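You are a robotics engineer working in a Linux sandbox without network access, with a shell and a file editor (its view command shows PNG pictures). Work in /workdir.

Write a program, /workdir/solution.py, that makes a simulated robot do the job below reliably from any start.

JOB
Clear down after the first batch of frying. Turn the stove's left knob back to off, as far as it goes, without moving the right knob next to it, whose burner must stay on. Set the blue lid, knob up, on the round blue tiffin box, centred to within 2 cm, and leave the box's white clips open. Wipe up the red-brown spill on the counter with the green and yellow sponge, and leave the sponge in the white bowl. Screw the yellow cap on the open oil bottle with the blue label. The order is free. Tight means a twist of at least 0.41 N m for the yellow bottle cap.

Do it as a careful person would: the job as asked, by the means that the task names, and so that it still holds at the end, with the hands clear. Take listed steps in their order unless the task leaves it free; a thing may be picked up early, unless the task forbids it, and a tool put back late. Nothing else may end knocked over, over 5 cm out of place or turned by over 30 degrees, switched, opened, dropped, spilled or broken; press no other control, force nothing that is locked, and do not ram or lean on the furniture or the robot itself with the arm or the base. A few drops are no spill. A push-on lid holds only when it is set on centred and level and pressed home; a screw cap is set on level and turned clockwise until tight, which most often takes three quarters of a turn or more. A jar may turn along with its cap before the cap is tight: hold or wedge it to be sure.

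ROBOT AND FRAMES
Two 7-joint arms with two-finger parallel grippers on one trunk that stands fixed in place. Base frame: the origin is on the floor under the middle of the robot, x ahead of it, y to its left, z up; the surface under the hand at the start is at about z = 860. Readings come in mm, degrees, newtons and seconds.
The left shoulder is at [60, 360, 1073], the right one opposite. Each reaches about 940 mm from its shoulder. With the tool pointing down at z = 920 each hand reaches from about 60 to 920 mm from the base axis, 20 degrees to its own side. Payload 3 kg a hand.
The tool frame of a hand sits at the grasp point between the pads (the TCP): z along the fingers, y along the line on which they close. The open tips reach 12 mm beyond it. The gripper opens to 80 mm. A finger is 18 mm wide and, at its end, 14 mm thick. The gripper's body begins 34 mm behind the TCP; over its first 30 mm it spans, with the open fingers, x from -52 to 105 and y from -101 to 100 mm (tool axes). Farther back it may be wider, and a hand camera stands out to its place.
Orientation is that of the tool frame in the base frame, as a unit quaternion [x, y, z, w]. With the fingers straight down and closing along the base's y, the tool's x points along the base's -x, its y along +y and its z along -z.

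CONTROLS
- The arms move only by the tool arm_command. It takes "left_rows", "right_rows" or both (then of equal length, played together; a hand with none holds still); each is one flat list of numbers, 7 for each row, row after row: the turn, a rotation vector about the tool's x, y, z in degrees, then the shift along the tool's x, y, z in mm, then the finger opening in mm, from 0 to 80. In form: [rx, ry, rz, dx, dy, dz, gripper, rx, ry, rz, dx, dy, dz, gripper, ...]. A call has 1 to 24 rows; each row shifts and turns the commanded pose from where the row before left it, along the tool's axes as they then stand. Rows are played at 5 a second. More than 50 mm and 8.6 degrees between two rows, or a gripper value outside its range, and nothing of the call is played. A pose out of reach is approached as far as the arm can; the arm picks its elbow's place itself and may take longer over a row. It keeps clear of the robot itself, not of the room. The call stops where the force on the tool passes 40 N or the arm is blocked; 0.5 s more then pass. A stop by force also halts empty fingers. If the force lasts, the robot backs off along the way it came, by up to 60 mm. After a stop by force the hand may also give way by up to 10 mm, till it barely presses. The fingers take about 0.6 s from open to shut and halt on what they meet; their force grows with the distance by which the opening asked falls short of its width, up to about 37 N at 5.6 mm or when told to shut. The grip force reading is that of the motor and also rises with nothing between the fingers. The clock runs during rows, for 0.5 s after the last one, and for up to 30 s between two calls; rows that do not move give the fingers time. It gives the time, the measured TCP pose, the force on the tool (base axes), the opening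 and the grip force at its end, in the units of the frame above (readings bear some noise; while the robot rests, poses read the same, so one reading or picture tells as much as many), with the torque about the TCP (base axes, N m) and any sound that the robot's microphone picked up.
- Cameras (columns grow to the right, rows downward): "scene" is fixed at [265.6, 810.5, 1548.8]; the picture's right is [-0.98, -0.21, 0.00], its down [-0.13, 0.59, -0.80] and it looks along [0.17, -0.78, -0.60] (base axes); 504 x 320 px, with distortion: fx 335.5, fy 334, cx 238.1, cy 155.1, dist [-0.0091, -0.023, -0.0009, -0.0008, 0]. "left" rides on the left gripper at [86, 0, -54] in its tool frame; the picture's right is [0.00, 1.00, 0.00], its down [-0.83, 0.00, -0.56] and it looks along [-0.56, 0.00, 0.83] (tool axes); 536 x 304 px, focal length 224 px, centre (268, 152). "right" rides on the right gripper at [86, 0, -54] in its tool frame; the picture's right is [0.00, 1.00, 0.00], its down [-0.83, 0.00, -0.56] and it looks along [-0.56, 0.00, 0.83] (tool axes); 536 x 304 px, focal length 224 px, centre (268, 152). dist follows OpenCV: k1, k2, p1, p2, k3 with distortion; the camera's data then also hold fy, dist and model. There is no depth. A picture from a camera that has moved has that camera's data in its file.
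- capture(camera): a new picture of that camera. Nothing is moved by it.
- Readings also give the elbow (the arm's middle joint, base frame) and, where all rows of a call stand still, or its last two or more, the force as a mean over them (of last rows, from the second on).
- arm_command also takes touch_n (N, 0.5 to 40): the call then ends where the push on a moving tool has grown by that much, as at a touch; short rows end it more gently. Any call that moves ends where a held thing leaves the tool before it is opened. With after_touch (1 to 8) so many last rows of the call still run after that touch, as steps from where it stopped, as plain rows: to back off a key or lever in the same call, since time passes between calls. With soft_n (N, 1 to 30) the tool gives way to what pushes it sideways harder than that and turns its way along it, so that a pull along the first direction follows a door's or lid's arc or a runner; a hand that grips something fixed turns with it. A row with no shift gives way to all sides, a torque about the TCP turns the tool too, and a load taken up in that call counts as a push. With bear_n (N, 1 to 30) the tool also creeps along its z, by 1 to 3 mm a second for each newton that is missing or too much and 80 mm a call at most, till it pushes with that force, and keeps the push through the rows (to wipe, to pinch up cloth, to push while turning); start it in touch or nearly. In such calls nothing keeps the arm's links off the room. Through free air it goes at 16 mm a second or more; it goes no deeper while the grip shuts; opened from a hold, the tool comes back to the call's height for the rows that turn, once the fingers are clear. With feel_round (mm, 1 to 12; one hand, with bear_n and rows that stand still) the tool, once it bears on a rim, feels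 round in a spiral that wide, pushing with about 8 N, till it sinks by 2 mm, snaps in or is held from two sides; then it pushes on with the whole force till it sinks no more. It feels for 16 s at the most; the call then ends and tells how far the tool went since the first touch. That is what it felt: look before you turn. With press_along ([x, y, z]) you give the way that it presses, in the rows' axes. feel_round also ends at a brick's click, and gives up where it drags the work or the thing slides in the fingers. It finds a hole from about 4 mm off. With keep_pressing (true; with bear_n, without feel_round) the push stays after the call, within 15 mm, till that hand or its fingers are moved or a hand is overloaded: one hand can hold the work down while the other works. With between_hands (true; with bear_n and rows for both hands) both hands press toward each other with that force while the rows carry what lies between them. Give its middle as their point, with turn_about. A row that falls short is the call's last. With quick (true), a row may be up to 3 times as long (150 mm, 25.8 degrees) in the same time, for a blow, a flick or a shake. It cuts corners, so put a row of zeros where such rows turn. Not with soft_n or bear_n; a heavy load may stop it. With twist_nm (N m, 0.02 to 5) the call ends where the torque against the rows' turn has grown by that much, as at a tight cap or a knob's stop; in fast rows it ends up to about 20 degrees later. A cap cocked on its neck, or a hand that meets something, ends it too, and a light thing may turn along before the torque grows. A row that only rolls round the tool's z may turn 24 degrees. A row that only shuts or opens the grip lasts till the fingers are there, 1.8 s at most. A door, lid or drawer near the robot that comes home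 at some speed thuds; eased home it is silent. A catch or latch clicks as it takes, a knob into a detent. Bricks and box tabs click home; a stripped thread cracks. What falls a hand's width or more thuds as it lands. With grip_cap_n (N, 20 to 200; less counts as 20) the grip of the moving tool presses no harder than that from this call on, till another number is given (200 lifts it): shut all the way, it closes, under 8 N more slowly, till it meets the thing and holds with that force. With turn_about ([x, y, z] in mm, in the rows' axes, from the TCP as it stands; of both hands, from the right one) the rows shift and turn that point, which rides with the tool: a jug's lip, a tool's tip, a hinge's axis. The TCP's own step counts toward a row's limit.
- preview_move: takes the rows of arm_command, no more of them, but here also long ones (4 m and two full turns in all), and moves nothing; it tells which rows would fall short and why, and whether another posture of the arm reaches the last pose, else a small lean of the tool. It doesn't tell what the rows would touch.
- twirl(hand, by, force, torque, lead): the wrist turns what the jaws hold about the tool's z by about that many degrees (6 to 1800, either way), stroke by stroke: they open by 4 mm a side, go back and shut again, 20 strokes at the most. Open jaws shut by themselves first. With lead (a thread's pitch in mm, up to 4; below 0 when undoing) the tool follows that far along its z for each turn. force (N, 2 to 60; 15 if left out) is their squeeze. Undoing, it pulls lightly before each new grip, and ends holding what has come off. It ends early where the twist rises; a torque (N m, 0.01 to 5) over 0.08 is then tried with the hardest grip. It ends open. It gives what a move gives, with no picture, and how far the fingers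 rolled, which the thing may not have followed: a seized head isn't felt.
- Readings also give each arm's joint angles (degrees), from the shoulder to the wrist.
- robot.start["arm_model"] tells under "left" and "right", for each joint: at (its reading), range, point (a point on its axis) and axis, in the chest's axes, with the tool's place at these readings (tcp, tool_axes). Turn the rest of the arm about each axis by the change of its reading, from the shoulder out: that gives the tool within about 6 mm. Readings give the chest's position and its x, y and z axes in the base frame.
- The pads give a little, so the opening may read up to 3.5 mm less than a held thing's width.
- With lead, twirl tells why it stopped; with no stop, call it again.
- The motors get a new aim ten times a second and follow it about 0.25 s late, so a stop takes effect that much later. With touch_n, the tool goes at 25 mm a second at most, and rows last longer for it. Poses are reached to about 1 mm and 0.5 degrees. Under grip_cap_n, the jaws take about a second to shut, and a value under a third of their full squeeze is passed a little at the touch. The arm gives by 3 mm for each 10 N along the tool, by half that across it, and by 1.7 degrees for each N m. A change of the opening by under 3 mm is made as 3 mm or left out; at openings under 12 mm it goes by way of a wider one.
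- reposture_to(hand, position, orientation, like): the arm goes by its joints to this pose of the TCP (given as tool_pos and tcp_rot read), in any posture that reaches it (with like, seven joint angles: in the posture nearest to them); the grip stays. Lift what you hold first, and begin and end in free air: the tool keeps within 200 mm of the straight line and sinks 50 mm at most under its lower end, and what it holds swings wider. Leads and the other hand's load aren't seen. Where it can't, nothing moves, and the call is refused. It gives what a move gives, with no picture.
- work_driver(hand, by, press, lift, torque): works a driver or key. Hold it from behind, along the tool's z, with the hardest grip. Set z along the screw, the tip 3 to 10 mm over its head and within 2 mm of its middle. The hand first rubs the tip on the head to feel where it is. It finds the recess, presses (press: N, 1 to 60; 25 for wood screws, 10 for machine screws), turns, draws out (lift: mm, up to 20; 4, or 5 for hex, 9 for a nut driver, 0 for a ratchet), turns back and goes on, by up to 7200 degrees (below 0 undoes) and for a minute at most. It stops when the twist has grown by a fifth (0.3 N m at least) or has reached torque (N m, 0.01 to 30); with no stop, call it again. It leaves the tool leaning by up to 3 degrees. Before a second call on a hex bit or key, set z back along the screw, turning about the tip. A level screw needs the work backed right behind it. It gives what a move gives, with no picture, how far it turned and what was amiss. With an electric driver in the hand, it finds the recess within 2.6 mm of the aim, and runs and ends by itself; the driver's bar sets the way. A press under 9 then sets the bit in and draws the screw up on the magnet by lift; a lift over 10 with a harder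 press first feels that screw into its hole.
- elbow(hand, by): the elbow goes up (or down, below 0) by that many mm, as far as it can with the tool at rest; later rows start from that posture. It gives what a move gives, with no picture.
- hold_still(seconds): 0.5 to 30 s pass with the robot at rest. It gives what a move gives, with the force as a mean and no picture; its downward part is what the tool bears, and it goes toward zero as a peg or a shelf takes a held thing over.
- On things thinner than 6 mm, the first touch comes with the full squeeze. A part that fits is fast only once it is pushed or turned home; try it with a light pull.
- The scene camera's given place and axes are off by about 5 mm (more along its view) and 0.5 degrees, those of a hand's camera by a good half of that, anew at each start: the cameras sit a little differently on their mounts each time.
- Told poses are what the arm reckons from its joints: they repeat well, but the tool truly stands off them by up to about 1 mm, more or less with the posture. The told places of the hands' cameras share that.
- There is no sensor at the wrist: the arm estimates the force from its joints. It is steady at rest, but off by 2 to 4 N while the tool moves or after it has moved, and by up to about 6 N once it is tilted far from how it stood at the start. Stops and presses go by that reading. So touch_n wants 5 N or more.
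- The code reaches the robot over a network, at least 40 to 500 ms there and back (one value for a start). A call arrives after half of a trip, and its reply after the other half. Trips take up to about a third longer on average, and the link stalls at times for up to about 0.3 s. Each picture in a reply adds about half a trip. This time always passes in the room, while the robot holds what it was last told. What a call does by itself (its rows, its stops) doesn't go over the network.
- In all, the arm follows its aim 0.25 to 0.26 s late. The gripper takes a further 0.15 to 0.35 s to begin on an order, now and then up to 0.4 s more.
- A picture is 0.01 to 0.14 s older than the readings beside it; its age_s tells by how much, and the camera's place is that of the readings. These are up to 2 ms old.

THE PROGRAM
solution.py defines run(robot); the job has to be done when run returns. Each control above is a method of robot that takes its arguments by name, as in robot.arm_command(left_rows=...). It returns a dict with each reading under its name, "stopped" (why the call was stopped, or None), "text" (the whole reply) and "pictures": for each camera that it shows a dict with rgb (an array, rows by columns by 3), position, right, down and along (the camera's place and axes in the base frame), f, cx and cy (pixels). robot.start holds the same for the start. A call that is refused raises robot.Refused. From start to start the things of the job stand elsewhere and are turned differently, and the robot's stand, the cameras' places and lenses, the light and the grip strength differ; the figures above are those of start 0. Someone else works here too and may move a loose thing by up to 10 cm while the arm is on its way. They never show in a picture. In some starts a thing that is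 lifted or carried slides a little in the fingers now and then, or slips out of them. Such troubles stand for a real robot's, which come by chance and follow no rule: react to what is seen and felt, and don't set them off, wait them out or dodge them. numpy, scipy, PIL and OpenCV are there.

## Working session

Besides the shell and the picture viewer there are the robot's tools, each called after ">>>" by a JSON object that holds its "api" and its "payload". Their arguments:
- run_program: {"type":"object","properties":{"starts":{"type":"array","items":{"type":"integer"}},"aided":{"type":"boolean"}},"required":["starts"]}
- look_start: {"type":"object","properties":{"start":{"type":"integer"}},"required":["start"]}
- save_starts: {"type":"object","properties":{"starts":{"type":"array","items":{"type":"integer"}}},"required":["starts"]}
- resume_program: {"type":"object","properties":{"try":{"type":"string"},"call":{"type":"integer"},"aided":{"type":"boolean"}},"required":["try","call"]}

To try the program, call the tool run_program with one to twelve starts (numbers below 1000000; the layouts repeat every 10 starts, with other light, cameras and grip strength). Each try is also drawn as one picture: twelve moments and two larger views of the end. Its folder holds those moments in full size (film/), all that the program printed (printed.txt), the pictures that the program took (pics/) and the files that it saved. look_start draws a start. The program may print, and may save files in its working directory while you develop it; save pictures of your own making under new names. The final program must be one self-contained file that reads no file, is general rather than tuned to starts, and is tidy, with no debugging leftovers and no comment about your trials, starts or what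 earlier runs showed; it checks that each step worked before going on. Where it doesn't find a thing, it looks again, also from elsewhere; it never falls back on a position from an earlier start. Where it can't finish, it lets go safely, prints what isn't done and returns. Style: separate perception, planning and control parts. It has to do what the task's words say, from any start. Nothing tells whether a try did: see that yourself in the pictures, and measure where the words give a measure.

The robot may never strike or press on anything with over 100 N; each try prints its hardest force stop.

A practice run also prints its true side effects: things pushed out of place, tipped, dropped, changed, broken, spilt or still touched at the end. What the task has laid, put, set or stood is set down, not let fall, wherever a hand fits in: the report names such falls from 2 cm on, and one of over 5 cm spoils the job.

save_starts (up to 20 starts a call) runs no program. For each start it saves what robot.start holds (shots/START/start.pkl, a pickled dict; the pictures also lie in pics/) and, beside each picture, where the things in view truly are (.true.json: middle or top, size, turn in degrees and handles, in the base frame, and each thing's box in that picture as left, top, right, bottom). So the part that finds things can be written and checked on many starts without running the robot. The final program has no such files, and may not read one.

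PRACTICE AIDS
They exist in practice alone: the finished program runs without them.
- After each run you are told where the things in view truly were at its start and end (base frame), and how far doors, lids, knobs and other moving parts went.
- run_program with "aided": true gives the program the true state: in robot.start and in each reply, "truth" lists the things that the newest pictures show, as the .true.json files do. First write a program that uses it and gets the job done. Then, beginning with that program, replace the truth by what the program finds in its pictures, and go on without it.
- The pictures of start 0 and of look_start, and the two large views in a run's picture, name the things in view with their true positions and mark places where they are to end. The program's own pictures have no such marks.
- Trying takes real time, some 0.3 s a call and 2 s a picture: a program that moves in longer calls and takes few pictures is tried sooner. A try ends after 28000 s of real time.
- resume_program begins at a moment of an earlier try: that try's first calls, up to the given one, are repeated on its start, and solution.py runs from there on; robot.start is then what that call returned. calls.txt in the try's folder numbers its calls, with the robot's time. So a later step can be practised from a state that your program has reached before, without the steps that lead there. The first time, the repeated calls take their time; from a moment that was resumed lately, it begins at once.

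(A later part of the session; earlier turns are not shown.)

```bash
cd /workdir && sed -n 900,1370p solution.py
```

```text
        return min(clear, AMPLE_CLEARANCE) + 0.3 * min(self.clutter_clearance(everything) - 10, 0)

    def choose(self, arm, options, ignore=(), gap=80.0, swivels=SWIVELS):
        """The best plan among options (penalty, poses): within reach, clear of things, and easy on the wrist."""
        fingers, other_arm, ranked, best = finger_balls(gap), arm.other.parked, [], None
        for penalty, poses in options:
            hands, tips = (np.vstack([placed(balls, pose) for pose in poses]) for balls in (arm.model.hand, fingers))
            ranked.append((self.merit(hands, tips, ignore) - penalty, penalty, poses, hands, tips))
        ranked.sort(key=lambda entry: -entry[0])
        for bound, penalty, poses, hands, tips in ranked:
            for rank, swivel in enumerate(swivels):
                if bound - rank <= merit_of(best):
                    break
                joints = arm.model.trace(poses, swivel)
                if joints is None:
                    continue
                strain = max(abs(q[6] - arm.model.limits[6].mean()) for q in joints) - 100
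                merit = self.merit(np.vstack([hands, *map(arm.model.links, joints)]), tips, ignore, other_arm) \
                    - penalty - rank - 0.15 * max(strain, 0)
                if merit > merit_of(best):
                    best = Plan(poses, joints, merit)
                if arm.load:
                    break
        return best

    def choose_loaded(self, arm, options, ignore=(), gap=None):
        """Like choose, for a hand that carries something and so keeps its elbow as it is, as far as it can."""
        options = [(penalty + angle_between(arm.pose.R, poses[0].R) / 57, poses) for penalty, poses in options]
        return self.choose(arm, options, ignore, gap or GRIPS[arm.load.name].wide, arm.joints[2] * np.array([1, 0.5, 0]))

    def reach(self, arm, pose):
        return self.choose(arm, [(0, [pose])])

    def tour(self, arm, poses):
        """Plans for those of the poses that are within reach, in the order that turns the wrist least."""
        return sorted(filter(None, (self.reach(arm, pose) for pose in poses)), key=lambda plan: -plan.joints[0][6])

    def lookout(self, arm, x=370.0, outward=310.0, height=430.0, yaw=0.0):
        """A pose from which the hand's camera overlooks the counter. The first one is the arm's resting place."""
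        place = np.array([x, arm.model.side * outward, self.scene.counter + height])
        return self.reach(arm, Pose(place, facing(yaw, -12)))

    def views_round(self, arm, thing):
        """Poses that show a thing from several sides, slants and heights."""
        sights = [(yaw, 0, CRUISE - 10) for yaw in (0, 270, 180, 90)]
        sights += [(0, 25, 290), (180, 25, 290), (0, -25, 290), (0, 0, 400)]
        poses = [backed(Pose(thing.p, facing(yaw, pitch)), back) for yaw, pitch, back in sights]
        return self.tour(arm, poses)

    def views_of_sides(self, arm, thing):
        """Poses round a thing from which the camera looks in at its sides."""
        poses = [Pose(thing.p + at(-130 * heading(yaw), CRUISE), facing(yaw, pitch))
                 for yaw, pitch in zip(range(0, 360, 40), itertools.cycle((0, 12)))]
        return self.tour(arm, poses)

    def view_over(self, arm, thing):
        """A pose from which the camera looks down on a thing."""
        return self.choose(arm, [(abs(yaw) / 30 + abs(pitch + 10), [Pose(thing.p + CRUISE * Z, facing(yaw, pitch))])
                                 for yaw in range(-60, 61, 30) for pitch in (-10, 0, 10)])

    def carry(self, arm, pose, joints):
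        """The way to a pose for a hand with a load, as low as the things on the counter allow."""
        start, load = arm.pose, specks(arm.load.points[::2])
        count = 2 + int(max(distance(start.p[:2], pose.p[:2]) / 25, np.abs(joints - arm.joints).max() / 7))
        postures = [arm.joints + t * (joints - arm.joints) for t in np.linspace(0, 1, count)]
        reached = [arm.model.forward(q)[0] for q in postures]
        axes = [start.R] + [r.R for r in reached[1:-1]] + [pose.R]
        for z in np.arange(min(start.p[2], pose.p[2]), self.scene.counter + CRUISE + 60, 20):
            way = [Pose(at(p, z), R) for p, R in zip(np.linspace(start.p, pose.p, count), axes)]
            balls = np.vstack([np.vstack([placed(np.vstack([arm.model.hand, load]), step),
                                          arm.model.links(q) + np.r_[step.p - r.p, 0]])
                               for step, q, r in zip(way, postures, reached)])
            if min(self.clearance(balls), self.clutter_clearance(balls) + 20) > 20:
                break
        return way + [pose]

    def stand_by(self, arm):
        """Where a hand with a load is out of the other's way."""
        place = np.array([400.0, 330.0 * arm.model.side, self.scene.counter + CRUISE + 40])
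        return self.choose_loaded(arm, [(0, [Pose(place, R)]) for R in yawed(arm.pose.R)])

    def from_above(self, thing, upright):
        grip, tip = GRIPS[thing.name], tipping(thing)
        yaws = (thing.yaw, thing.yaw + 180) if thing.name == "sponge" else range(0, 360, 10)
        for yaw, pitch in itertools.product(yaws, (0,) if upright else grip.leans):
            R = facing(yaw, pitch)
            spot = (grip.height - 4 + 0.08 * abs(pitch)) * Z + grip.out * R[:, 1]
            pose = backed(Pose(thing.p + tip @ spot, tip @ R), 4)
            hover = backed(pose, HOVER)
            yield (0.5 * abs(pitch) + abs(wrap(yaw)) / 90,
                   [self.overhead(Pose(hover.p, R)), hover, backed(pose, NEAR), pose])

    def from_the_side(self, arm, thing):
        """From the arm's own side, nearly level and with the camera on top."""
        grip, inward = GRIPS[thing.name], -90 * arm.model.side
        for off, pitch in itertools.product(range(-45, 46, 5), grip.leans):
            pose = backed(Pose(thing.p + grip.height * Z, facing(inward + off, pitch, 180)), 6)
            before = backed(pose, 100)
            yield abs(off) / 15, [self.overhead(before, 60), before, backed(pose, 58), pose]

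    def grasp(self, arm, thing, upright=False, to=None):
        """Overhead, hovering, near and round the thing; if it is to be slid to a place, such that it can be."""
        options = []
        for penalty, poses in self.from_the_side(arm, thing) if thing.name == "bottle" else self.from_above(thing, upright):
            penalty += self.scene.misgivings(poses[-1])
            poses += [] if to is None else [shifted(pose, to - thing.p) for pose in reversed(poses)]
            if thing.name == "bottle":  # A level hand comes down low, and far from what it grasps.
                penalty -= min(0, *(self.clutter_clearance(placed(arm.model.hand, pose)) for pose in poses))
            options.append((penalty, poses))
        plan = self.choose(arm, options, (thing.name,), GRIPS[thing.name].wide, SWIVELS[:5] if upright else SWIVELS)
        return plan and plan._replace(poses=plan.poses[:4])

    def slider(self, arms, thing, to, least_merit=-np.inf):
        """The arm that can best slide a thing straight to that place; None if neither can or others are in the way."""
        way = np.array([[*(xy + shift), self.scene.counter, radius] for xy, radius, _ in posts_of(thing)
                        for shift in np.linspace(0, (to - thing.p)[:2], 10)])
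        if self.clearance(way, (thing.name,)) < 0:
            return None
        merits = {arm: merit for arm in arms if (merit := merit_of(self.grasp(arm, thing, to=to))) > least_merit}
        return max(merits, key=merits.get, default=None)

    def has_room(self, thing):
        """Whether a thing would stand on the bare counter there, apart from the others."""
        posts = np.array([[*xy, self.scene.counter, radius] for xy, radius, _ in posts_of(thing)])
        return (WORKSPACE.lookup(self.scene.bare_room, posts) > posts[:, 3]).all() \
            and self.clearance(posts, (thing.name,)) > 15

    def supposing(self, thing):
        """A planner for the scene as it would be if a thing stood there."""
        scene = copy.copy(self.scene)
        scene.things = {**scene.things, thing.name: thing}
        return Planner(scene)

    def way_made(self, arms, margin):
        """A thing as it should stand for an action to have room, if it is in the way and can be slid there.
        Given a planner, the function margin tells the margin of its plans for that action."""
        if margin(self) > 0:
            return None
        things = self.scene.things
        blockers = [things[name] for name in GRIPS if name in things
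                    and margin(self.supposing(things[name]._replace(p=things[name].p - 1000 * Z))) > 0]
        best, best_margin = None, 0.0
        for size, thing, toward in itertools.product((40, 80, 130, 190), blockers, range(0, 360, 30)):
            moved = thing._replace(p=thing.p + at(size * heading(toward), 0))
            gained = margin(self.supposing(moved)) if self.has_room(moved) else 0.0
            if gained > best_margin and self.slider(arms, thing, moved.p, least_merit=0):
                best, best_margin = moved, gained
            if best_margin > 0.5:
                break
        return best

    def helper(self, arm, thing, upright):
        """The arm that had better set a thing on a freer spot before this one grasps it; None if there is no need."""
        direct = self.grasp(arm, thing, upright)
        if direct and direct.merit > FAIR_MERIT:
            return None
        ways = [(direct.merit + 6, None)] if direct else []
        ways += [(plan.merit, helper) for helper in (arm, arm.other) if (plan := self.grasp(helper, thing))]
        return max(ways, key=lambda way: way[0], default=(0, None))[1]

    def put(self, arm, foot, ignore=(), hover=40.0):
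        """To set the load down at foot, from above, such that the hand can back out and rise."""
        options = []
        for R in yawed(arm.pose.R):
            pose = load_pose(arm.load, foot, R)
            out = backed(pose, BACK_OUT)
            options.append((0, [shifted(pose, hover * Z), self.overhead(out), out, pose]))
        return self.choose_loaded(arm, options, ignore)

    def put_in_bowl(self, arm, bowl):
        """Like put, but the hand may lean to reach, and its body stays over the rim."""
        options = []
        for R, lean in itertools.product(yawed(arm.pose.R), (0, 10, -10, 20, -20, 28, -28)):
            pose = load_pose(arm.load, bowl.p + SPONGE_SEAT * Z, R @ turn(Y, lean))
            body = placed(arm.model.hand, pose)
            pose = shifted(pose, max(0, bowl.p[2] + height_of("bowl") + 6 - (body[:, 2] - body[:, 3]).min()) * Z)
            options.append((0.3 * abs(lean), [shifted(pose, 95 * Z), pose]))
        return self.choose_loaded(arm, options, ("bowl",))

    def put_aside(self, arm, taker):
        """To set the load on a bare spot among the things of the job, where the taker can grasp it upright."""
        scene, name, best = self.scene, arm.load.name, None
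        radius = radius_of(name)
        ground = cv2.convexHull(scene.ground.astype(np.float32))
        spots = [at(xy, scene.counter) for xy in WORKSPACE.xy[::7, ::7][scene.bare_room[::7, ::7] > radius + 12]
                 if cv2.pointPolygonTest(ground, tuple(xy), True) > radius]
        spots = [spot for spot in spots if self.clearance(np.array([[*spot, radius]])) > 25
                 and self.clearance(np.array([[*(spot + 60 * Z), 60]])) > 25]
        for spot in sorted(spots, key=lambda spot: distance(spot[:2], arm.pose.p[:2]))[:60]:
            plan = self.put(arm, spot)
            again = plan and self.grasp(taker, Thing(name, spot, bearing(plan.poses[-1].R[:, 0])), True)
            if again and min(plan.merit, again.merit) > merit_of(best):
                best = plan._replace(merit=min(plan.merit, again.merit))
                if best.merit > AMPLE_CLEARANCE - 9:
                    break
        return best

    def wipe(self, arm, stains):
        """Over the landing place, on each dab and along the laps; an empty hand is tried as if it held the sponge.

        The soft sponge may brush things and slip under the tip of a clip. It comes down and goes up at the landing
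        place, where no clip is over it."""
        stains, level = thickest(stains), Pose(GRIPS["sponge"].height * Z, facing())
        load = arm.load or held_as(Thing("sponge", np.zeros(3), 0.0), level)
        middle, hand = at(stains.mean(0), self.scene.counter), np.vstack([arm.model.hand, finger_balls(40)])
        grid = Chart((-55, -55), (56, 56), 5.0).xy.reshape(-1, 2)
        grid = grid[np.argsort(np.linalg.norm(grid, axis=1))]
        shifts = np.pad(grid, ((0, 0), (0, 2)))[:, None]
        options = []
        for R in yawed(level.R, 15):
            pose = load_pose(load, middle, R)
            room, sponge_room = (self.clearance(balls + shifts, ("sponge",))
                                 for balls in (placed(hand, pose), placed(SPONGE_BALLS, Pose(middle, R))))
            to_wipe, to_land = (grid[(room > 8) & (sponge_room > least)] for least in (-7, 7))
            if len(to_land):
                dabs, sticking_out, missed = dabbing(stains - middle[:2], to_wipe, R)
                spots = (to_land[cdist(dabs[:1], to_land).argmin()], *dabs, *rubbing(dabs.mean(0), to_wipe, R))
                landing, *poses = (shifted(pose, at(spot, 0)) for spot in spots)
                if missed < 0.8:
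                    options.append((50 * sticking_out + 80 * missed, [shifted(landing, 45 * Z), *poses]))
        if arm.load:
            return self.choose_loaded(arm, options, gap=40)
        return self.choose(arm, options, ("sponge",), 40, (0,))

    def wiper(self, arms, stains):
        """The arm that gets at the stains best, with the least setting aside of the sponge; None if neither does."""
        sponge, bowl = self.scene.things["sponge"], self.scene.things["bowl"]
        worth = {arm: plan.merit - 8 * (bool(self.helper(arm, sponge, True)) + (arm is not nearest(arms, bowl.p)))
                 for arm in arms if (plan := self.wipe(arm, stains))}
        return max(worth, key=worth.get, default=None)

    def knob(self, arm, knob):
        """Overhead, before the panel, and along the finger's way to the bar and round it; and the opening for it."""
        plans = []
        for gap in (80, 55, 35):
            options = []
            for yaw, pitch in itertools.product((0, -4, 5, 10), (42, 46, 38)):
                R = facing(yaw, pitch)
                before = knob_pose(knob, R, gap, -95, 10, 60)
                way = [knob_pose(knob, R, gap, *place)
                       for place in ((-68, 8, 40), (-41, 5, 20), (-14, 0, 0), (4, -14, 10), (4, 16, -3))]
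                penalty = abs(yaw) / 2 + abs(pitch - 42) + (80 - gap) / 15
                options.append((penalty, [self.overhead(before, -20), before, *way]))
            plans.append((self.choose(arm, options, gap=gap, swivels=(-15, -5, -25, 5, 20)), gap))
        return max(plans, key=lambda entry: merit_of(entry[0]))


# ======================================================================================
# Control
# ======================================================================================

class Trouble(Exception):
    """A step did not go as planned."""


class Link:
    """The robot and its latest readings."""

    def __init__(self, robot):
        self.robot, self.readings = robot, robot.start

    def call(self, control, **arguments):
        try:
            self.readings = getattr(self.robot, control)(**arguments)
        except self.robot.Refused as refusal:
            raise Trouble(f"{control} was refused: {refusal}") from refusal
        return self.readings

    def picture(self, camera):
        return self.robot.capture(camera=camera)["pictures"][camera]


class Arm:
    ROWS_PER_CALL, TURN_PER_ROW = 24, 8.0

    def __init__(self, link, hand):
        self.link, self.hand = link, hand
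        self.model = ArmModel(link.robot.start, hand)
        self.aim, self.opening = self.pose, 80.0
        self.mount = np.zeros(6)
        self.load = None
        self.way_out = None
        self.other = None
        self.parked = None

    def reading(self, name):
        return self.link.readings[f"{self.hand}_{name}"]

    @property
    def pose(self):
        return Pose(np.array(self.reading("tool_pos"), float), Rotation.from_quat(self.reading("tcp_rot")).as_matrix())

    @property
    def joints(self):
        return np.array(self.reading("joint angles"), float)

    @property
    def gap(self):
        return self.reading("finger_gap")

    def park(self):
        """Marks the room that the arm now takes up as the room that the other one has to keep out of."""
        self.parked = np.vstack([self.model.links(self.joints), placed(self.model.hand, self.pose)])

    def holds(self, name):
        least, most = GRIPS[name].gaps
        return least < self.gap < most and self.reading("finger_force") > 2.5

    def view(self, of_load=False):
        covers = finger_hulls(self.gap) + ([self.load.points * (1.08, 1.08, 1.25)] if self.load and not of_load else [])
        pose = self.pose
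        return View(self.link.picture(self.hand), self.mount, [cover @ pose.R.T + pose.p for cover in covers])

    def rows_through(self, poses, step):
        """Rows from the commanded pose through these, each with the pose that it leads to."""
        now, rows = self.aim, []
        for pose in poses:
            spin = Rotation.from_matrix(now.R.T @ pose.R).as_rotvec(degrees=True)
            count = max(1, int(np.ceil(max(distance(pose.p, now.p) / step, np.linalg.norm(spin) / self.TURN_PER_ROW))))
            shift, rotation = (pose.p - now.p) / count, Rotation.from_rotvec(spin / count, degrees=True).as_matrix()
            for _ in range(count):
                row = [*(spin / count), *(shift @ now.R), self.opening]
                now = Pose(now.p + shift, now.R @ rotation)
                rows.append((row, now))
        return rows

    def play(self, poses, step, retries=4, **options):
        """Goes through the poses; tells whether it was stopped on the way."""
        rows = self.rows_through(poses, step)
        for first in range(0, len(rows), self.ROWS_PER_CALL):
            batch = rows[first:first + self.ROWS_PER_CALL]
            reply = self.link.call("arm_command", **options,
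                                   **{f"{self.hand}_rows": [float(value) for row, _ in batch for value in row]})
            self.aim = batch[-1][1]
            astray = distance(self.aim.p, self.pose.p) > (15 if "bear_n" in options else 8)
            if reply["stopped"] or astray:
                break
        if reply["stopped"] or "bear_n" in options or distance(self.aim.p, self.pose.p) > 2:
            self.aim = self.pose
        if self.load and not self.holds(self.load.name):
            name, self.load = self.load.name, None
            raise Trouble(f"the {name} slipped out of the {self.hand} hand")
        # A soft load that settles in the fingers can pass for one that has left them.
        alarm = re.search(r"row (\d+).*left the tool", str(reply["stopped"]))
        if alarm and self.load and retries:
            rest = rows[first + min(int(alarm.group(1)), len(batch)) - 1:]
            return self.play([pose for _, pose in rest], step, retries - 1, **options)
        return bool(reply["stopped"]) or astray

    def move(self, *poses, step=None):
        """Goes through the poses in free air."""
        stopped = self.play(poses, step or (25 if self.load else 40))
        if stopped and distance(self.pose.p, poses[-1].p) > 8:
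            raise Trouble(f"the {self.hand} hand was stopped short: {self.link.readings['stopped'] or 'out of reach'}")

    def settle(self, pose, step=20):
        """Goes to a pose and takes out what error is left."""
        self.move(pose, step=step)
        if distance(self.pose.p, pose.p) > 0.9:
            self.aim = self.pose
            self.move(pose)

    def touch(self, pose, step, force=6.0):
        """Goes toward a pose until it meets something; tells whether it did."""
        return self.play([pose], step, touch_n=force)

    def stay(self, rows, **options):
        return self.play([self.aim] * rows, 1.0, **options)

    def grip(self, opening, most=200.0):
        self.opening = opening
        self.stay(1, grip_cap_n=most)

    def release(self, opening):
        self.load = None
        self.grip(opening)

    def ease_open(self, opening):
        """A squeezed thing springs back, and would rock if the fingers did not stay close round it at first."""
        self.grip(opening - 10)
        self.grip(opening)

    def travel(self, pose, joints):
        """Goes by the joints to a pose high over the counter, in the planned posture."""
        self.link.call("reposture_to", hand=self.hand, position=pose.p.tolist(), like=joints.tolist(),
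                       orientation=Rotation.from_matrix(pose.R).as_quat().tolist())
        arrived = distance(self.pose.p, pose.p) < 8
        self.aim = pose if arrived else self.pose
        if not arrived:
            raise Trouble(f"the {self.hand} hand did not get to where it was sent")

    def twirl(self, degrees, lead, torque):
        """Turns what is between the fingers. Gives how far they rolled and whether the torque was reached."""
        self.load = None
        text = self.link.call("twirl", hand=self.hand, by=degrees, force=20, lead=lead, torque=torque)["text"]
        self.aim, self.opening = self.pose, float(np.clip(self.gap, 0, 80))
        rolled = re.search(r"fingers rolled: (-?[\d.]+)", text)
        return abs(float(rolled.group(1))) if rolled else 0.0, "rose to the torque" in text


# ======================================================================================
# The job: looking, fetching and setting down
# ======================================================================================

COUNTER_HEIGHT = 860.0
# Further places to look from: ahead, out to the arm's side, height over the counter, and yaw.
LOOKOUTS = [(330, 60, 340, 0), (580, 240, 340, 0), (330, 470, 340, 0), (520, 20, 340, 40), (420, 200, 340, -40)]


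class Worker:
    def __init__(self, robot):
        link = Link(robot)
        self.arms = [Arm(link, hand) for hand in HANDS]
        self.arms[0].other, self.arms[1].other = self.arms[::-1]
        self.scene = Scene(COUNTER_HEIGHT)
        self.planner = Planner(self.scene)

    def upper_first(self):
        return sorted(self.arms, key=lambda arm: -arm.pose.p[2])

    def rise(self, arm):
        if arm.way_out:
            pose, arm.way_out = arm.way_out, None
            arm.move(pose, step=15)
        if self.planner.overhead(arm.pose).p[2] > arm.pose.p[2] + 35:
            arm.move(self.planner.overhead(arm.aim))

    def go(self, arm, plan):
        """Brings the hand to the first pose of a plan."""
        if plan is None:
            raise Trouble(f"the {arm.hand} hand has no clear way there")
        pose, joints = plan.poses[0], plan.joints[0]
        if arm.load:
            arm.move(*self.planner.carry(arm, pose, joints))
        elif distance(arm.pose.p, pose.p) > 3 or np.abs(arm.joints - joints).max() > 4:
            self.rise(arm)
            arm.travel(pose, joints)

    def rest(self, arm):
        self.go(arm, self.planner.stand_by(arm) if arm.load else self.planner.lookout(arm))
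        arm.park()

    def recognise(self, views, wanted=(), **options):
        """Notes the things that the views show. Gives the sightings of the wanted ones."""
        elsewhere = self.scene.done_with | {arm.load.name for arm in self.arms if arm.load}
        sightings = {}
        for name in SHAPES:
            known = self.scene.things.get(name)
            if name in elsewhere or not (known or name in wanted):
                continue
            if known and known.lean.any():
                found = filter(None, (fit(view, known, **options) for view in views))
            else:
                found = [seen for z in self.scene.levels(name)
                         for seen in find(views, name, z, known and known._replace(p=at(known.p, z)), **options)]
            best = best_of(seen for seen in found if self.scene.allows(seen.thing))
            if not best:
                continue
            thing, moved = best.thing, not known or distance(best.thing.p, known.p) > 15
            if name in wanted:
                sightings[name] = best
            elif not moved or best.support <= 0.7:
                continue
            if name == "box":
                thing = thing._replace(yaw=clip_bearing(views, thing) if moved or len(views) > 1 else known.yaw)
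            self.scene.note(thing)
        return sightings

    def look(self, arm, name):
        return self.recognise([arm.view()], [name], least_shown=0.3).get(name)
```

```bash
cd /workdir && sed -n 1370,1863p solution.py
```

```text
    def views_from(self, arm, plans):
        """Takes a picture from the pose of each plan, and goes back to rest."""
        views = []
        for plan in plans:
            self.go(arm, plan)
            views.append(arm.view())
        self.rest(arm)
        return views

    def survey(self):
        """Looks over the whole counter from both resting places. Gives the views."""
        scene = self.scene
        for arm in self.upper_first():
            self.rest(arm)
        views = [arm.view() for arm in self.arms]
        self.recognise(views, SHAPES)
        things = list(scene.things.values())
        on_counter = WORKSPACE.xy[..., 0] > front_edge(views, scene.counter) + 20
        scene.bare_room = WORKSPACE.room(other_things(views, scene.counter, things) | ~on_counter)
        tall = other_things(views, scene.counter + CLUTTER_HEIGHT - 15, things, least_area=1500)
        scene.clutter_room = WORKSPACE.room(tall & on_counter)
        return views

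    def search(self, detect, what):
        """Looks from place after place until detect finds what it is after in the views taken so far."""
        views = self.survey()
        for lookout, arm in itertools.product(LOOKOUTS, self.arms):
            found = detect(views)
            if found is not None:
                return found
            plan = self.planner.lookout(arm, *lookout)
            if plan and not arm.load:
                views += self.views_from(arm, [plan])
        raise Trouble(f"the {what} is not to be seen")

    def locate(self, name, afresh=False):
        if afresh:
            self.scene.things.pop(name, None)
        if name not in self.scene.things:
            self.search(lambda views: self.recognise(views[-2:], [name]).get(name), name)
        return self.scene.things[name]

    def calibrate_cameras(self):
        """Each hand looks at a round thing from several sides, which tells how its camera sits on its mount."""
        self.survey()
        for arm in (arm for arm in self.arms if not arm.mount.any()):
            thing = min(map(self.locate, ("lid", "bowl")), key=lambda thing: distance(thing.p, arm.model.shoulder))
            sightings = [best_of(find([view], thing.name, thing.p[2], thing, any_height=True))
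                         for view in self.views_from(arm, self.planner.views_round(arm, thing))]
            calibration = calibrate(list(filter(None, sightings)), self.scene.counter)
            if calibration is None:
                raise Trouble(f"the views of the {thing.name} do not agree")
            arm.mount, self.scene.counter = calibration.mount, calibration.counter
        self.scene.things.clear()

    def approach(self, arm, name, plan_for):
        """Follows a plan for a thing up to its last pose but one, looking at each and planning anew if the thing
        has been moved. Gives the last pose, set right by the last look; None if there is no plan."""
        for _ in range(5):
            thing = self.locate(name)
            plan = plan_for(thing)
            if plan is None:
                return None
            self.go(arm, plan)
            there, shift = False, np.zeros(3)
            for index, pose in enumerate(plan.poses[:-1]):
                if index:
                    arm.settle(shifted(pose, shift), step=25)
                if index == 1:
                    arm.way_out = arm.aim
                view = arm.view()
                seen = self.recognise([view], [name], least_shown=0.3)
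                now = self.scene.things[name]
                there, shift = bool(seen) or there and filling(view, now) > 0.6, now.p - thing.p
                if not is_alike(now, thing) or index and not there:
                    break
            else:
                self.scene.tried.append(plan.poses[-1])
                return shifted(plan.poses[-1], shift)
            self.rise(arm)
            if not there:
                self.scene.tried.append(plan.poses[-1])
                self.locate(name, afresh=True)
        raise Trouble(f"the {name} could not be closed in on")

    def bring(self, arm, name, plan_for):
        """Carries the load over a thing, and after it if it has been moved. Gives the plan's last pose."""
        for _ in range(4):
            thing = self.locate(name)
            plan = plan_for(thing)
            self.go(arm, plan)
            self.recognise([arm.view(), arm.other.view()], [name], least_shown=0.3)
            if distance(self.scene.things[name].p, thing.p) < 10:
                return plan.poses[-1]
        raise Trouble(f"the {name} could not be closed in on")

    def take_hold(self, arm, name, **options):
        grip = GRIPS[name]
        arm.opening = grip.wide
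        pose = self.approach(arm, name, lambda thing: self.planner.grasp(arm, thing, **options))
        if pose is None:
            raise Trouble(f"the {arm.hand} hand has no clear grasp on the {name}")
        arm.settle(backed(pose, NEAR))
        if arm.touch(pose, 4.0, force=10) and distance(arm.pose.p, pose.p) > 5:
            raise Trouble(f"the fingers met something before they were round the {name}")
        arm.grip(grip.shut, grip.force)
        if not arm.holds(name):
            raise Trouble(f"the fingers closed without the {name}")
        self.scene.tried.clear()

    def pick(self, arm, name, upright):
        """Grasps a thing, lifts it a little and holds it level."""
        self.take_hold(arm, name, upright=upright)
        thing = self.scene.things.pop(name)
        load = held_as(thing, arm.pose)
        arm.load, arm.way_out = load._replace(offset=load.offset * (1, 0, 1)), None
        arm.move(backed(arm.aim, 45), step=12)
        if thing.lean.any():
            clear = backed(arm.aim, HOVER - 45)
            arm.move(clear, Pose(at(clear.p, self.scene.counter + 180), tipping(thing).T @ clear.R))
        if upright and abs(arm.joints[2]) > 20:
            self.rise(arm)
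            if elbow_up := self.planner.reach(arm, arm.aim):
                arm.travel(arm.aim, elbow_up.joints[0])

    def fetch(self, arm, name, upright=True):
        """Gets a thing into this hand, by way of a better spot if it is out of reach or too close to another."""
        if arm.load and arm.load.name == name:
            return
        helper = arm.other if arm.other.load else self.planner.helper(arm, self.locate(name), upright)
        if helper:
            if not helper.load:
                self.rest(helper.other)
                self.pick(helper, name, upright=False)
            self.put_aside(helper, arm)
            self.rest(arm.other)
        self.pick(arm, name, upright)

    def check_load(self, arm):
        """Measures where the load sits in the fingers by now; tells whether it looks as it should."""
        pose, load = arm.pose, arm.load
        expected = Thing(load.name, pose.p + pose.R @ load.offset, 0.0)
        seen = fit(arm.view(of_load=True), expected, any_height=True, least_shown=0.3)
        if seen:
            load = held_as(seen.thing, pose)
            arm.load = load._replace(offset=load.offset * (1, 0, 1))
        return seen is not None

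    def lower(self, arm, pose):
        """Lowers the load until it bears. Gives how far above the pose that was; None if it met nothing."""
        arm.settle(shifted(pose, 14 * Z), step=15)
        return arm.pose.p[2] - pose.p[2] if arm.touch(shifted(pose, -10 * Z), 1.5) else None

    def let_go(self, arm):
        """Opens the fingers round the load, notes where it stands and backs out."""
        pose, load = arm.pose, arm.load
        self.scene.things[load.name] = Thing(load.name, pose.p + pose.R @ load.offset, bearing(pose.R[:, 0]))
        arm.release(min(GRIPS[load.name].wide, 72))
        arm.move(backed(arm.aim, BACK_OUT), step=15)

    def put_aside(self, arm, taker):
        plan = self.planner.put_aside(arm, taker)
        self.go(arm, plan)
        self.lower(arm, plan.poses[-1])
        name = arm.load.name
        self.let_go(arm)
        self.scene.things[name].p[2] = self.scene.counter

    def slide(self, name, to):
        """Moves a thing straight along the counter, hardly lifting it."""
        arm = self.planner.slider(self.arms, self.locate(name), to)
        if arm is None:
            raise Trouble(f"there is no clear way to slide the {name}")
        self.rest(arm.other)
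        self.take_hold(arm, name, to=to)
        thing, start = self.scene.things[name], arm.aim
        arm.move(shifted(start, 6 * Z), step=2)
        arm.touch(shifted(start, to - thing.p + 6 * Z), 5, force=15)
        shift = at(arm.aim.p - start.p, 0)
        arm.way_out = shifted(arm.way_out, shift)
        arm.move(shifted(start, shift), step=1.5)
        arm.ease_open(GRIPS[name].wide)
        self.scene.note(thing._replace(p=thing.p + shift))
        self.survey()
        if distance(self.scene.things[name].p, to) > 20:
            raise Trouble(f"the {name} did not get to where it was to be slid")

    def make_way(self, margin):
        """Slides aside a thing that leaves an action too little room, and remembers where it belongs."""
        moved = self.planner.way_made(self.arms, margin)
        if moved:
            if moved.name in ("box", "bottle"):
                self.scene.homes.setdefault(moved.name, self.scene.things[moved.name].p)
            self.slide(moved.name, moved.p)

    def make_safe(self):
        """After trouble: sets down what is held, lets go of the rest and brings both hands clear."""
        for arm in self.upper_first():
            with contextlib.suppress(Trouble):
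                if not arm.load:
                    arm.release(80 if arm.gap > 50 else 60)
                    self.rest(arm)
        for arm in self.arms:
            with contextlib.suppress(Trouble):
                if arm.load:
                    self.put_aside(arm, arm)
                self.rest(arm)


# ======================================================================================
# The job: its steps
# ======================================================================================

CAP_TORQUE, CAP_LEAD = 0.65, 3.5
WIPING_FORCE = 6.0
ONE_DROP, FEW_DROPS = 20, 70  # In cells of the map of stains.
LEAST_KNOB_MERIT, LEAST_WIPING_MERIT, LEAST_GRASP_MERIT, LEAST_HOLD_MERIT = 6.0, -26.0, -10.0, 0.0
ATTEMPTS = 7


def find_knob(worker, arm):
    """Looks along the back of the counter for the stove's panel. Gives the views that show it."""
    scene, views = worker.scene, []
    for x, y in ((690, 200), (690, 40), (620, -100), (740, 120), (600, 330)):
        plan = worker.planner.reach(arm, Pose(np.array([x, y, scene.counter + CRUISE]), facing(0, 25)))
        if plan:
            worker.go(arm, plan)
            views.append(arm.view())
            scene.knob = find_left_knob(views[-3:], scene.counter) if len(views) > 1 else None
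            if scene.knob is not None:
                return views[-3:]
    raise Trouble("the stove's knobs are not to be seen")


def sweep_bar(arm, knob, R, angle):
    """Feels for the front of the bar, then gets a fingertip behind its upper end and pushes that over and down.
    Tells whether the knob came up against its stop."""
    def place(ahead, right, up):
        return knob_pose(knob, R, arm.opening, ahead, right, up)

    arm.settle(place(-14, 0, 0), step=12)
    if not arm.touch(place(10, 0, 0), 0.6):
        return False
    front = arm.pose.p[0] - place(0, 0, 0).p[0]
    behind_bar = 17.5 * heading(175 - angle)
    arm.move(place(front - 5, 0, 0), step=5)
    arm.settle(place(front - 5, *behind_bar), step=8)
    stopped = False
    if not (arm.touch(place(front + 3.5, *behind_bar), 2, force=10) or arm.touch(place(front + 3.5, 15, 10), 2.5, force=18)):
        end = place(front + 3.5, 15, -12)
        stopped = arm.touch(end, 1.0, force=14) or distance(arm.pose.p, end.p) > 4
    # Drawn back along the knob's axis, the finger cannot drag the bar off its stop.
    arm.play([shifted(arm.aim, -8 * X), shifted(arm.aim, 10 * Z - 18 * X)], 2)
    return stopped


def turn_knob_off(worker):
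    scene, arm = worker.scene, worker.arms[0]
    worker.survey()
    views = find_knob(worker, arm)
    worker.make_way(lambda planner: margin_of(planner.knob(arm, scene.knob)[:1], LEAST_KNOB_MERIT))
    plan, gap = worker.planner.knob(arm, scene.knob)
    worker.go(arm, plan)
    arm.grip(gap)
    before = plan.poses[1]
    arm.move(before, step=25)
    arm.way_out, at_stop = before, False
    for attempt in range(4):
        view = arm.view()
        knob = find_left_knob([views[0], views[-1], view, view], scene.counter, scene.knob)
        if knob is None:
            raise Trouble("the knobs do not show from close by")
        scene.knob = knob
        angle = bar_angle(view, knob)
        if at_stop and abs(angle - BAR_AT_OFF) < 7:
            return
        if attempt < 3:
            at_stop = sweep_bar(arm, knob, before.R, angle)
            arm.move(before, step=15)
    raise Trouble("the knob's bar does not point to off")


def rub(arm, over_landing, dabs, laps, lowest):
    """Dabs, so that the liquid is soaked up rather than pushed about, then rubs round.
    The sponge creeps up in the fingers as it is pressed on, so they are kept from going under lowest."""
    def press(poses):
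        bearing_down = {"bear_n": WIPING_FORCE} if arm.pose.p[2] > lowest + 1.5 else {}
        arm.play([Pose(at(pose.p, max(arm.aim.p[2], lowest)), pose.R) for pose in poses], 12, **bearing_down)

    def skim_to(pose):
        arm.move(*(Pose(at(p, level + 8), pose.R) for p in (arm.aim.p, pose.p)), step=12)

    level = dabs[0].p[2]
    for dab in dabs:
        skim_to(dab)
        if arm.touch(shifted(dab, -2 * Z), 2.5, force=10) and arm.pose.p[2] > level + 4:
            raise Trouble("the sponge met something above the counter")
        press([dab] * 8)
    for first in range(0, len(laps), 9):
        press(laps[first:first + 9])
    arm.load = slid(arm.load, max(level - 3 - arm.pose.p[2], 0))
    skim_to(over_landing)
    arm.move(over_landing, step=15)


def make_room_to_wipe(worker, stains):
    def at_stains(planner):
        return margin_of([planner.wipe(arm, stains) for arm in worker.arms], LEAST_WIPING_MERIT)

    def at_sponge(planner):
        return margin_of([planner.grasp(arm, planner.scene.things["sponge"]) for arm in worker.arms], LEAST_GRASP_MERIT)

    for name in ("sponge", "bowl", "box"):
        worker.locate(name)
    worker.make_way(at_stains)
    worker.make_way(lambda planner: min(at_stains(planner), at_sponge(planner)))


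def wipe_spill(worker):
    scene, planner = worker.scene, worker.planner

    def stains_in(views):
        return find_stains(views, scene.spill, scene.counter, scene.things.values())

    if not scene.rubbed:
        scene.spill = worker.search(lambda views: find_spill(views, scene.counter, scene.things.values()), "spill")
    stains = worker.search(stains_in, "spill")
    if not scene.rubbed and len(stains) <= FEW_DROPS:
        stains = np.array([scene.spill + size * heading(a) for size in (15, 30) for a in range(0, 360, 6)])
    if len(stains) <= ONE_DROP:
        return
    make_room_to_wipe(worker, stains)
    arm = planner.wiper(worker.arms, stains)
    lowest = scene.counter + 15
    for _ in range(5):
        if not arm or len(stains) <= ONE_DROP:
            break
        worker.fetch(arm, "sponge")
        worker.recognise([arm.other.view()])
        plan = planner.wipe(arm, stains)
        if plan is None or plan.poses[-1].p[2] < lowest + 4:
            break
        worker.go(arm, plan)
        scene.rubbed = True
        rub(arm, plan.poses[0], plan.poses[1:-len(LAPS)], plan.poses[-len(LAPS):], lowest)
        above, views = planner.overhead(load_pose(arm.load, at(scene.spill, scene.counter), arm.aim.R), 15), []
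        for ahead in (25, -70):
            arm.move(Pose(at(arm.aim.p, above.p[2]), above.R), shifted(above, ahead * above.R[:, 0]))
            views.append(arm.view())
        stains = stains_in(views)
        if stains is None:
            stains = worker.search(stains_in, "spill")
    if len(stains) > FEW_DROPS:
        raise Trouble("stains are left on the counter")


def stow_sponge(worker):
    scene, planner = worker.scene, worker.planner
    views = [] if any(arm.load for arm in worker.arms) else worker.survey()
    arm = nearest(worker.arms, worker.locate("bowl").p)
    if not views or not lies_in_bowl(views[worker.arms.index(arm)], scene.things["bowl"]):
        worker.fetch(arm, "sponge")
        pose = worker.bring(arm, "bowl", lambda bowl: planner.put_in_bowl(arm, bowl))
        arm.move(shifted(pose, 25 * Z), step=15)
        if arm.touch(pose, 2.5) and arm.pose.p[2] > pose.p[2] + 14:
            raise Trouble("the sponge met something above its place in the bowl")
        worker.let_go(arm)
        del scene.things["sponge"]
        arm.move(shifted(arm.aim, 80 * Z))
        if not lies_in_bowl(arm.view(), scene.things["bowl"]):
            raise Trouble("the sponge is not in the bowl")
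    scene.put_away("sponge")


def seat_cap(worker, arm, bottle):
    """Sets the held cap on the neck, feeling round for it if it lands on the rim."""
    across, along = arm.other.pose.R.T[1:] * (1, 1, 0)
    for aside in (0 * along, 4.5 * along, -4.5 * along, 4.5 * across, -4.5 * across):
        worker.check_load(arm)
        seated = load_pose(arm.load, bottle.p + CAP_SEAT * Z + aside, arm.aim.R)
        arm.settle(shifted(seated, 22 * Z), step=10)
        if arm.touch(shifted(seated, -8 * Z), 1.0):
            if arm.pose.p[2] > seated.p[2] + 4.5:
                arm.stay(4, bear_n=10, feel_round=6)
            if arm.pose.p[2] < seated.p[2] + 4.5:
                return
        arm.move(Pose(at(arm.aim.p, seated.p[2] + 40), arm.aim.R), step=8)
    raise Trouble("the cap does not go onto the neck")


def screw_cap_on(worker):
    scene, planner = worker.scene, worker.planner

    def holds(planner):
        return [planner.grasp(arm, planner.scene.things["bottle"]) for arm in worker.arms]

    worker.survey()
    worker.locate("bottle")
    worker.make_way(lambda planner: margin_of(holds(planner), LEAST_HOLD_MERIT))
    by_left, by_right = map(merit_of, holds(planner))
    holder, arm = worker.arms if by_left >= min(by_right, LEAST_HOLD_MERIT) else worker.arms[::-1]
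    worker.fetch(arm, "cap")
    worker.rest(arm)
    worker.take_hold(holder, "bottle")
    holder.park()
    bottle = scene.things["bottle"]
    worker.go(arm, planner.put(arm, bottle.p + NECK_TOP * Z, ("bottle",), hover=40))
    seat_cap(worker, arm, bottle)
    cap = arm.pose.p + arm.pose.R @ arm.load.offset
    arm.release(48)
    arm.settle(Pose(cap + GRIPS["cap"].height * Z, arm.aim.R), step=3)
    total, tight = 0.0, False
    for _ in range(3):
        rolled, tight = arm.twirl(720, CAP_LEAD, CAP_TORQUE)
        total += rolled
        if tight:
            break
    arm.grip(60)
    arm.move(shifted(arm.aim, 60 * Z), step=15)
    holder.ease_open(GRIPS["bottle"].wide)
    if not tight or total < 180:
        raise Trouble("the cap did not screw down")
    scene.put_away("cap")


def put_back(worker):
    for name, home in reversed(worker.scene.homes.items()):
        worker.survey()
        if distance(worker.locate(name).p, home) > 20:
            worker.slide(name, home)


def inspect_lid(worker, arm, views):
    """A lid that is close to the box, or does not show lying flat, may be leaning on it."""
    scene, box, lid = worker.scene, worker.scene.things["box"], worker.scene.things.get("lid")
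    if not lid or distance(lid.p[:2], box.p[:2]) < radius_of("box") + radius_of("lid") + 20:
        views = views + worker.views_from(arm, worker.planner.views_of_sides(arm, box))
        scene.things.pop("lid", None)
        if leaning := find_leaning_lid(views, box):
            scene.note(leaning)
        else:
            worker.recognise(views, ["lid"])


def close_box(worker):
    scene, planner = worker.scene, worker.planner
    views = worker.survey()
    arm = nearest(worker.arms, worker.locate("box").p)
    inspect_lid(worker, arm, views)
    # The lid hides the box from the hand that carries it, so the box is measured first.
    worker.go(arm, planner.view_over(arm, scene.things["box"]))
    worker.look(arm, "box")
    seat = scene.things["box"].p + LID_SEAT * Z
    worker.fetch(arm, "lid", upright=False)
    worker.go(arm, planner.put(arm, seat, ("box",), hover=110))
    worker.recognise([arm.other.view()])
    if distance(scene.things["box"].p[:2], seat[:2]) > 12:
        raise Trouble("the box has been moved")
    worker.check_load(arm)
    high = worker.lower(arm, load_pose(arm.load, seat, arm.aim.R))
    if high is None or high > 9:
        raise Trouble("the lid does not meet the box where it should")
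    worker.let_go(arm)
    arm.move(shifted(arm.aim, 50 * Z))
    seen = worker.look(arm, "lid")
    if not seen or distance(seen.thing.p, seat) > 9:
        raise Trouble("the lid does not sit in the middle of the box")


STEPS = [("calibrate the hand cameras", Worker.calibrate_cameras),
         ("turn the left knob off", turn_knob_off),
         ("wipe up the spill", wipe_spill),
         ("leave the sponge in the bowl", stow_sponge),
         ("screw the cap on the oil bottle", screw_cap_on),
         ("put back what was in the way", put_back),
         ("set the lid on the box", close_box)]


def run(robot):
    worker = Worker(robot)
    for what, step in STEPS:
        for _ in range(ATTEMPTS):
            try:
                step(worker)
            except Trouble as trouble:
                print(f"Trying to {what}: {trouble}.")
                worker.make_safe()
            else:
                print(f"Done: {what}.")
                break
        else:
            print(f"NOT DONE: {what}.")
    worker.make_safe()
```

```bash
cd /workdir && cat dev/build.sh dev/hook.py dev/lg.sh && bash dev/build.sh && tail -5 solution.py
```

```text
cd /workdir; cat src/*.py dev/hook.py > solution.py
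python - "$@" <<'P' >> solution.py
import sys,pickle
print('_MODEL =',repr(pickle.load(open('shots/0/start.pkl','rb'))['arm_model']))
for a in sys.argv[1:]: print(a)
P
python -m pyflakes solution.py 2>/dev/null | head; python -c "import ast;ast.parse(open('/workdir/solution.py').read())"


# ---- development hook ----
import pickle, os, time as _time, traceback
_run, _log, _shots, _truth = run, open('log.txt', 'w'), [], {}
_NAMES = {'lid': 'tiffin lid', 'box': 'blue tiffin box', 'bottle': 'blue oil bottle', 'cap': 'yellow bottle cap', 'sponge': 'sponge', 'bowl': 'cereal bowl'}
_n = [0]
def _l(*a): print(*a, file=_log, flush=True)
def _r(v, k=1): return np.round(np.array(v, float), k).tolist()
def _see(reply):
    for t in reply.get('truth') or []: _truth[t['name']] = t
_call = Link.call
def _call2(self, control, **a):
    _n[0] += 1
    r = _call(self, control, **a); _see(r)
    h = a.get('hand') or ('left' if 'left_rows' in a else 'right')
    opts = {k: v for k, v in a.items() if k not in ('left_rows', 'right_rows', 'hand', 'position', 'orientation', 'like')}
    extra = ';'.join(l[:150] for l in r['text'].split('\n') if not l.startswith(('left_', 'right_', 'chest', 't:', 'left joints', 'right joints')))
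    _l(f"{_n[0]} t{r['t']:.0f} {control[:5]} {h[0]} n{len(a.get(h + '_rows', [])) // 7}", opts or '', _r(r[h + '_tool_pos']), 'gap', r[h + '_finger_gap'], r[h + '_finger_force'], 'F', _r(r[h + '_wrist_force'], 0), 'q', [int(v) for v in r[h + '_joint angles']], extra)
    return r
Link.call = _call2
def _picture(self, camera):
    _n[0] += 1
    r = self.robot.capture(camera=camera); _see(r)
    _shots.append(dict(n=_n[0], cam=camera, pic=r['pictures'][camera], truth=r.get('truth'), state={k: v for k, v in self.readings.items() if k not in ('pictures', 'text', 'truth', 'arm_model')}))
    _l(_n[0], 'shot', len(_shots) - 1, camera)
    return r['pictures'][camera]
Link.picture = _picture
_view = Arm.view
def _view2(self, *a, **k):
    v = _view(self, *a, **k); _shots[-1].update(mount=self.mount.copy(), load=self.load and tuple(self.load), open=v.open > 0.5); return v
Arm.view = _view2
def _err(thing):
    t = _truth.get(_NAMES[thing.name])
    if not t or 'centre' not in t: return ''
    c = np.array(t['centre'], float); c[2] = c[2] - 16 if thing.name == 'sponge' else t['foot_top_z'][0]
    return f'err {_r(thing.p - c)}'
_note = Scene.note
def _note2(self, thing):
    _l('   note', thing.name, _r(thing.p), round(thing.yaw), _r(thing.lean, 0) if thing.lean.any() else '', _err(thing)); _note(self, thing)
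Scene.note = _note2
def _wrap(name, show):
    f = globals()[name]
    def g(*a, **k):
        r = f(*a, **k); _l('   ' + name, show(r)); return r
    globals()[name] = g
_wrap('calibrate', lambda r: r and (_r(r[0], 2), _r(r[1:], 2)))
_wrap('match_panel', lambda r: (round(float(r[0]), 2), r[1]))
_wrap('bar_angle', str)
_wrap('find_leaning_lid', lambda r: r and (_r(r.p), _r(r.lean), _truth.get('tiffin lid', {}).get('centre')))
_wrap('find_spill', str)
_wrap('find_stains', lambda r: r if r is None else (len(r), _r(r.mean(0)) if len(r) else ''))
_wrap('lies_in_bowl', str)
_check = Worker.check_load
def _check2(self, arm):
    old = arm.load.offset; r = _check(self, arm); p = arm.pose
    _l('   check_load', r, _r(old), '->', _r(arm.load.offset), _err(Thing(arm.load.name, p.p + p.R @ arm.load.offset, 0))); return r
Worker.check_load = _check2
_go = Worker.go
def _go2(self, arm, plan):
    if plan: _l('   go', arm.hand, 'merit %.0f' % plan.merit, _r(plan.poses[-1].p), 'yaw %.0f tilt %.0f' % (wrap(bearing(plan.poses[-1].R[:, 1]) - 90), np.degrees(np.arccos(np.clip(-plan.poses[-1].R[2, 2], -1, 1)))), [int(v) for v in plan.joints[0]])
    return _go(self, arm, plan)
Worker.go = _go2
_travel = Arm.travel
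def _travel2(self, pose, joints):
    P = _W[0].planner; q0 = self.joints
    c = min(P.clearance(np.vstack([placed(np.vstack([self.model.hand, finger_balls(80)]), self.model.forward(q)[0]), self.model.links(q)])) for q in np.linspace(q0, joints, 15))
    if c < 35: _l('   TRAVEL clearance %.0f' % c)
    return _travel(self, pose, joints)
Arm.travel = _travel2
_W = []
def _step(what, f):
    def g(w):
        _W[:] = [w]
        _l('=====', what, 'after call', _n[0], 'mounts', [_r(a.mount, 2) for a in w.arms], 'counter', _r(w.scene.counter))
        if _MOUNTS is not None and what.startswith('calib'):
            w.arms[0].mount, w.arms[1].mount = np.array(_MOUNTS[min(_MOUNTS, key=lambda t: abs(t - w.arms[0].link.readings['t']))] if isinstance(_MOUNTS, dict) else _MOUNTS); return
        try: f(w)
        except Trouble as t: _l('TROUBLE', t); raise
    return what, g
_MOUNTS, _ONLY, _FIRST = None, None, 0
def run(robot):
    _see(robot.start); _n[0] = _FIRST
    if 'arm_model' not in robot.start: robot.start['arm_model'] = _MODEL
    STEPS[:] = [_step(*s) for i, s in enumerate(STEPS) if _ONLY is None or i in _ONLY]
    t = _time.process_time()
    try: _run(robot)
    except Exception: traceback.print_exc(file=_log); print(traceback.format_exc()[-700:])
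    finally:
        pickle.dump(_shots, open('shots.pkl', 'wb')); _log.flush(); print('calls', _n[0], 'cpu %.0f' % (_time.process_time() - t))
_DROP = None
_rows_through = Arm.rows_through
def _rows2(self, poses, step):
    global _DROP
    rows = _rows_through(self, poses, step)
    if _DROP and self.load and self.load.name == 'lid' and 'box' in _W[0].scene.things and len(rows) > 10:
        box = _W[0].scene.things['box'].p
        d = _DROP[int(self.link.robot.start['pictures']['left']['rgb'].astype(int).sum()) % len(_DROP)] if 'pictures' in self.link.robot.start else _DROP[0]
        k = next(i for i, (_, p) in enumerate(rows) if distance(p.p[:2], box[:2]) < d + 35)
        rows = rows[:k + 3]
        for row, _ in rows[k:]: row[6] = 60.0
        _DROP = None; _l('DROP at', d, _r(rows[k][1].p)); print('drop at', d)
    return rows
Arm.rows_through = _rows2
#!/bin/bash
# lg.sh run from-pattern to-pattern
sed -n "/$2/,/${3:-ZZZZ}/p" /workdir/runs/$1/log.txt | grep -v "go .* \[370.0" | sed "s/the force on the tool changed by as much as was asked.*/TOUCH/; s/; the commanded pose is now the measured one//; s/ mounts .*//; s/arm_c //; s/\.0,/,/g; s/\.0\]/]/g; s/, /,/g" | cut -c1-${W:-200}
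        for row, _ in rows[k:]: row[6] = 60.0
        _DROP = None; _l('DROP at', d, _r(rows[k][1].p)); print('drop at', d)
    return rows
Arm.rows_through = _rows2
_MODEL = {'left': {'at': [18.49, -12.4, 7.36, 110.26, 1.57, 81.94, 25.37], 'range': [[-164.0, 164.0], [-99.0, 99.0], [-164.0, 164.0], [6.0, 174.0], [-164.0, 164.0], [-33.0, 179.0], [-209.0, 119.0]], 'point': [[60.0, 360.0, 0.0], [60.0, 360.0, 0.0], [-4.4, 381.5, 308.6], [68.1, 346.2, 326.2], [420.7, 175.6, 354.8], [420.7, 175.6, 354.8], [500.4, 137.8, 247.9]], 'axis': [[0.0, 0.0, -1.0], [0.3172, 0.9484, 0.0], [0.2037, -0.0681, -0.9767], [0.4333, 0.9008, 0.0275], [-0.8942, 0.4259, 0.1383], [0.4301, 0.9028, 0.0005], [-0.0019, 0.0004, 1.0]], 'slides': [False, False, False, False, False, False, False], 'tcp': [500.6, 137.7, 147.9], 'tool_axes': [[-1.0, 0.0017, -0.0019], [0.0017, 1.0, -0.0004], [0.0019, -0.0004, -1.0]]}, 'right': {'at': [7.23, -16.92, 9.55, 117.56, 2.85, 79.28, 15.83], 'range': [[-164.0, 164.0], [-99.0, 99.0], [-164.0, 164.0], [6.0, 174.0], [-164.0, 164.0], [-33.0, 179.0], [-209.0, 119.0]], 'point': [[60.0, -360.0, 0.0], [60.0, -360.0, 0.0], [-31.3, -371.6, 302.3], [44.2, -348.2, 326.0], [420.9, -237.1, 334.7], [420.9, -237.1, 334.7], [505.3, -213.1, 227.5]], 'axis': [[0.0, 0.0, 1.0], [-0.1258, 0.9921, 0.0], [-0.2888, -0.0366, 0.9567], [-0.2815, 0.9583, -0.0483], [0.9449, 0.2681, -0.1881], [-0.2729, 0.9621, 0.0005], [-0.0021, -0.0001, -1.0]], 'slides': [False, False, False, False, False, False, False], 'tcp': [505.1, -213.1, 127.5], 'tool_axes': [[-1.0, -0.0001, 0.0021], [-0.0001, 1.0, -0.0001], [-0.0021, -0.0001, -1.0]]}}
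```

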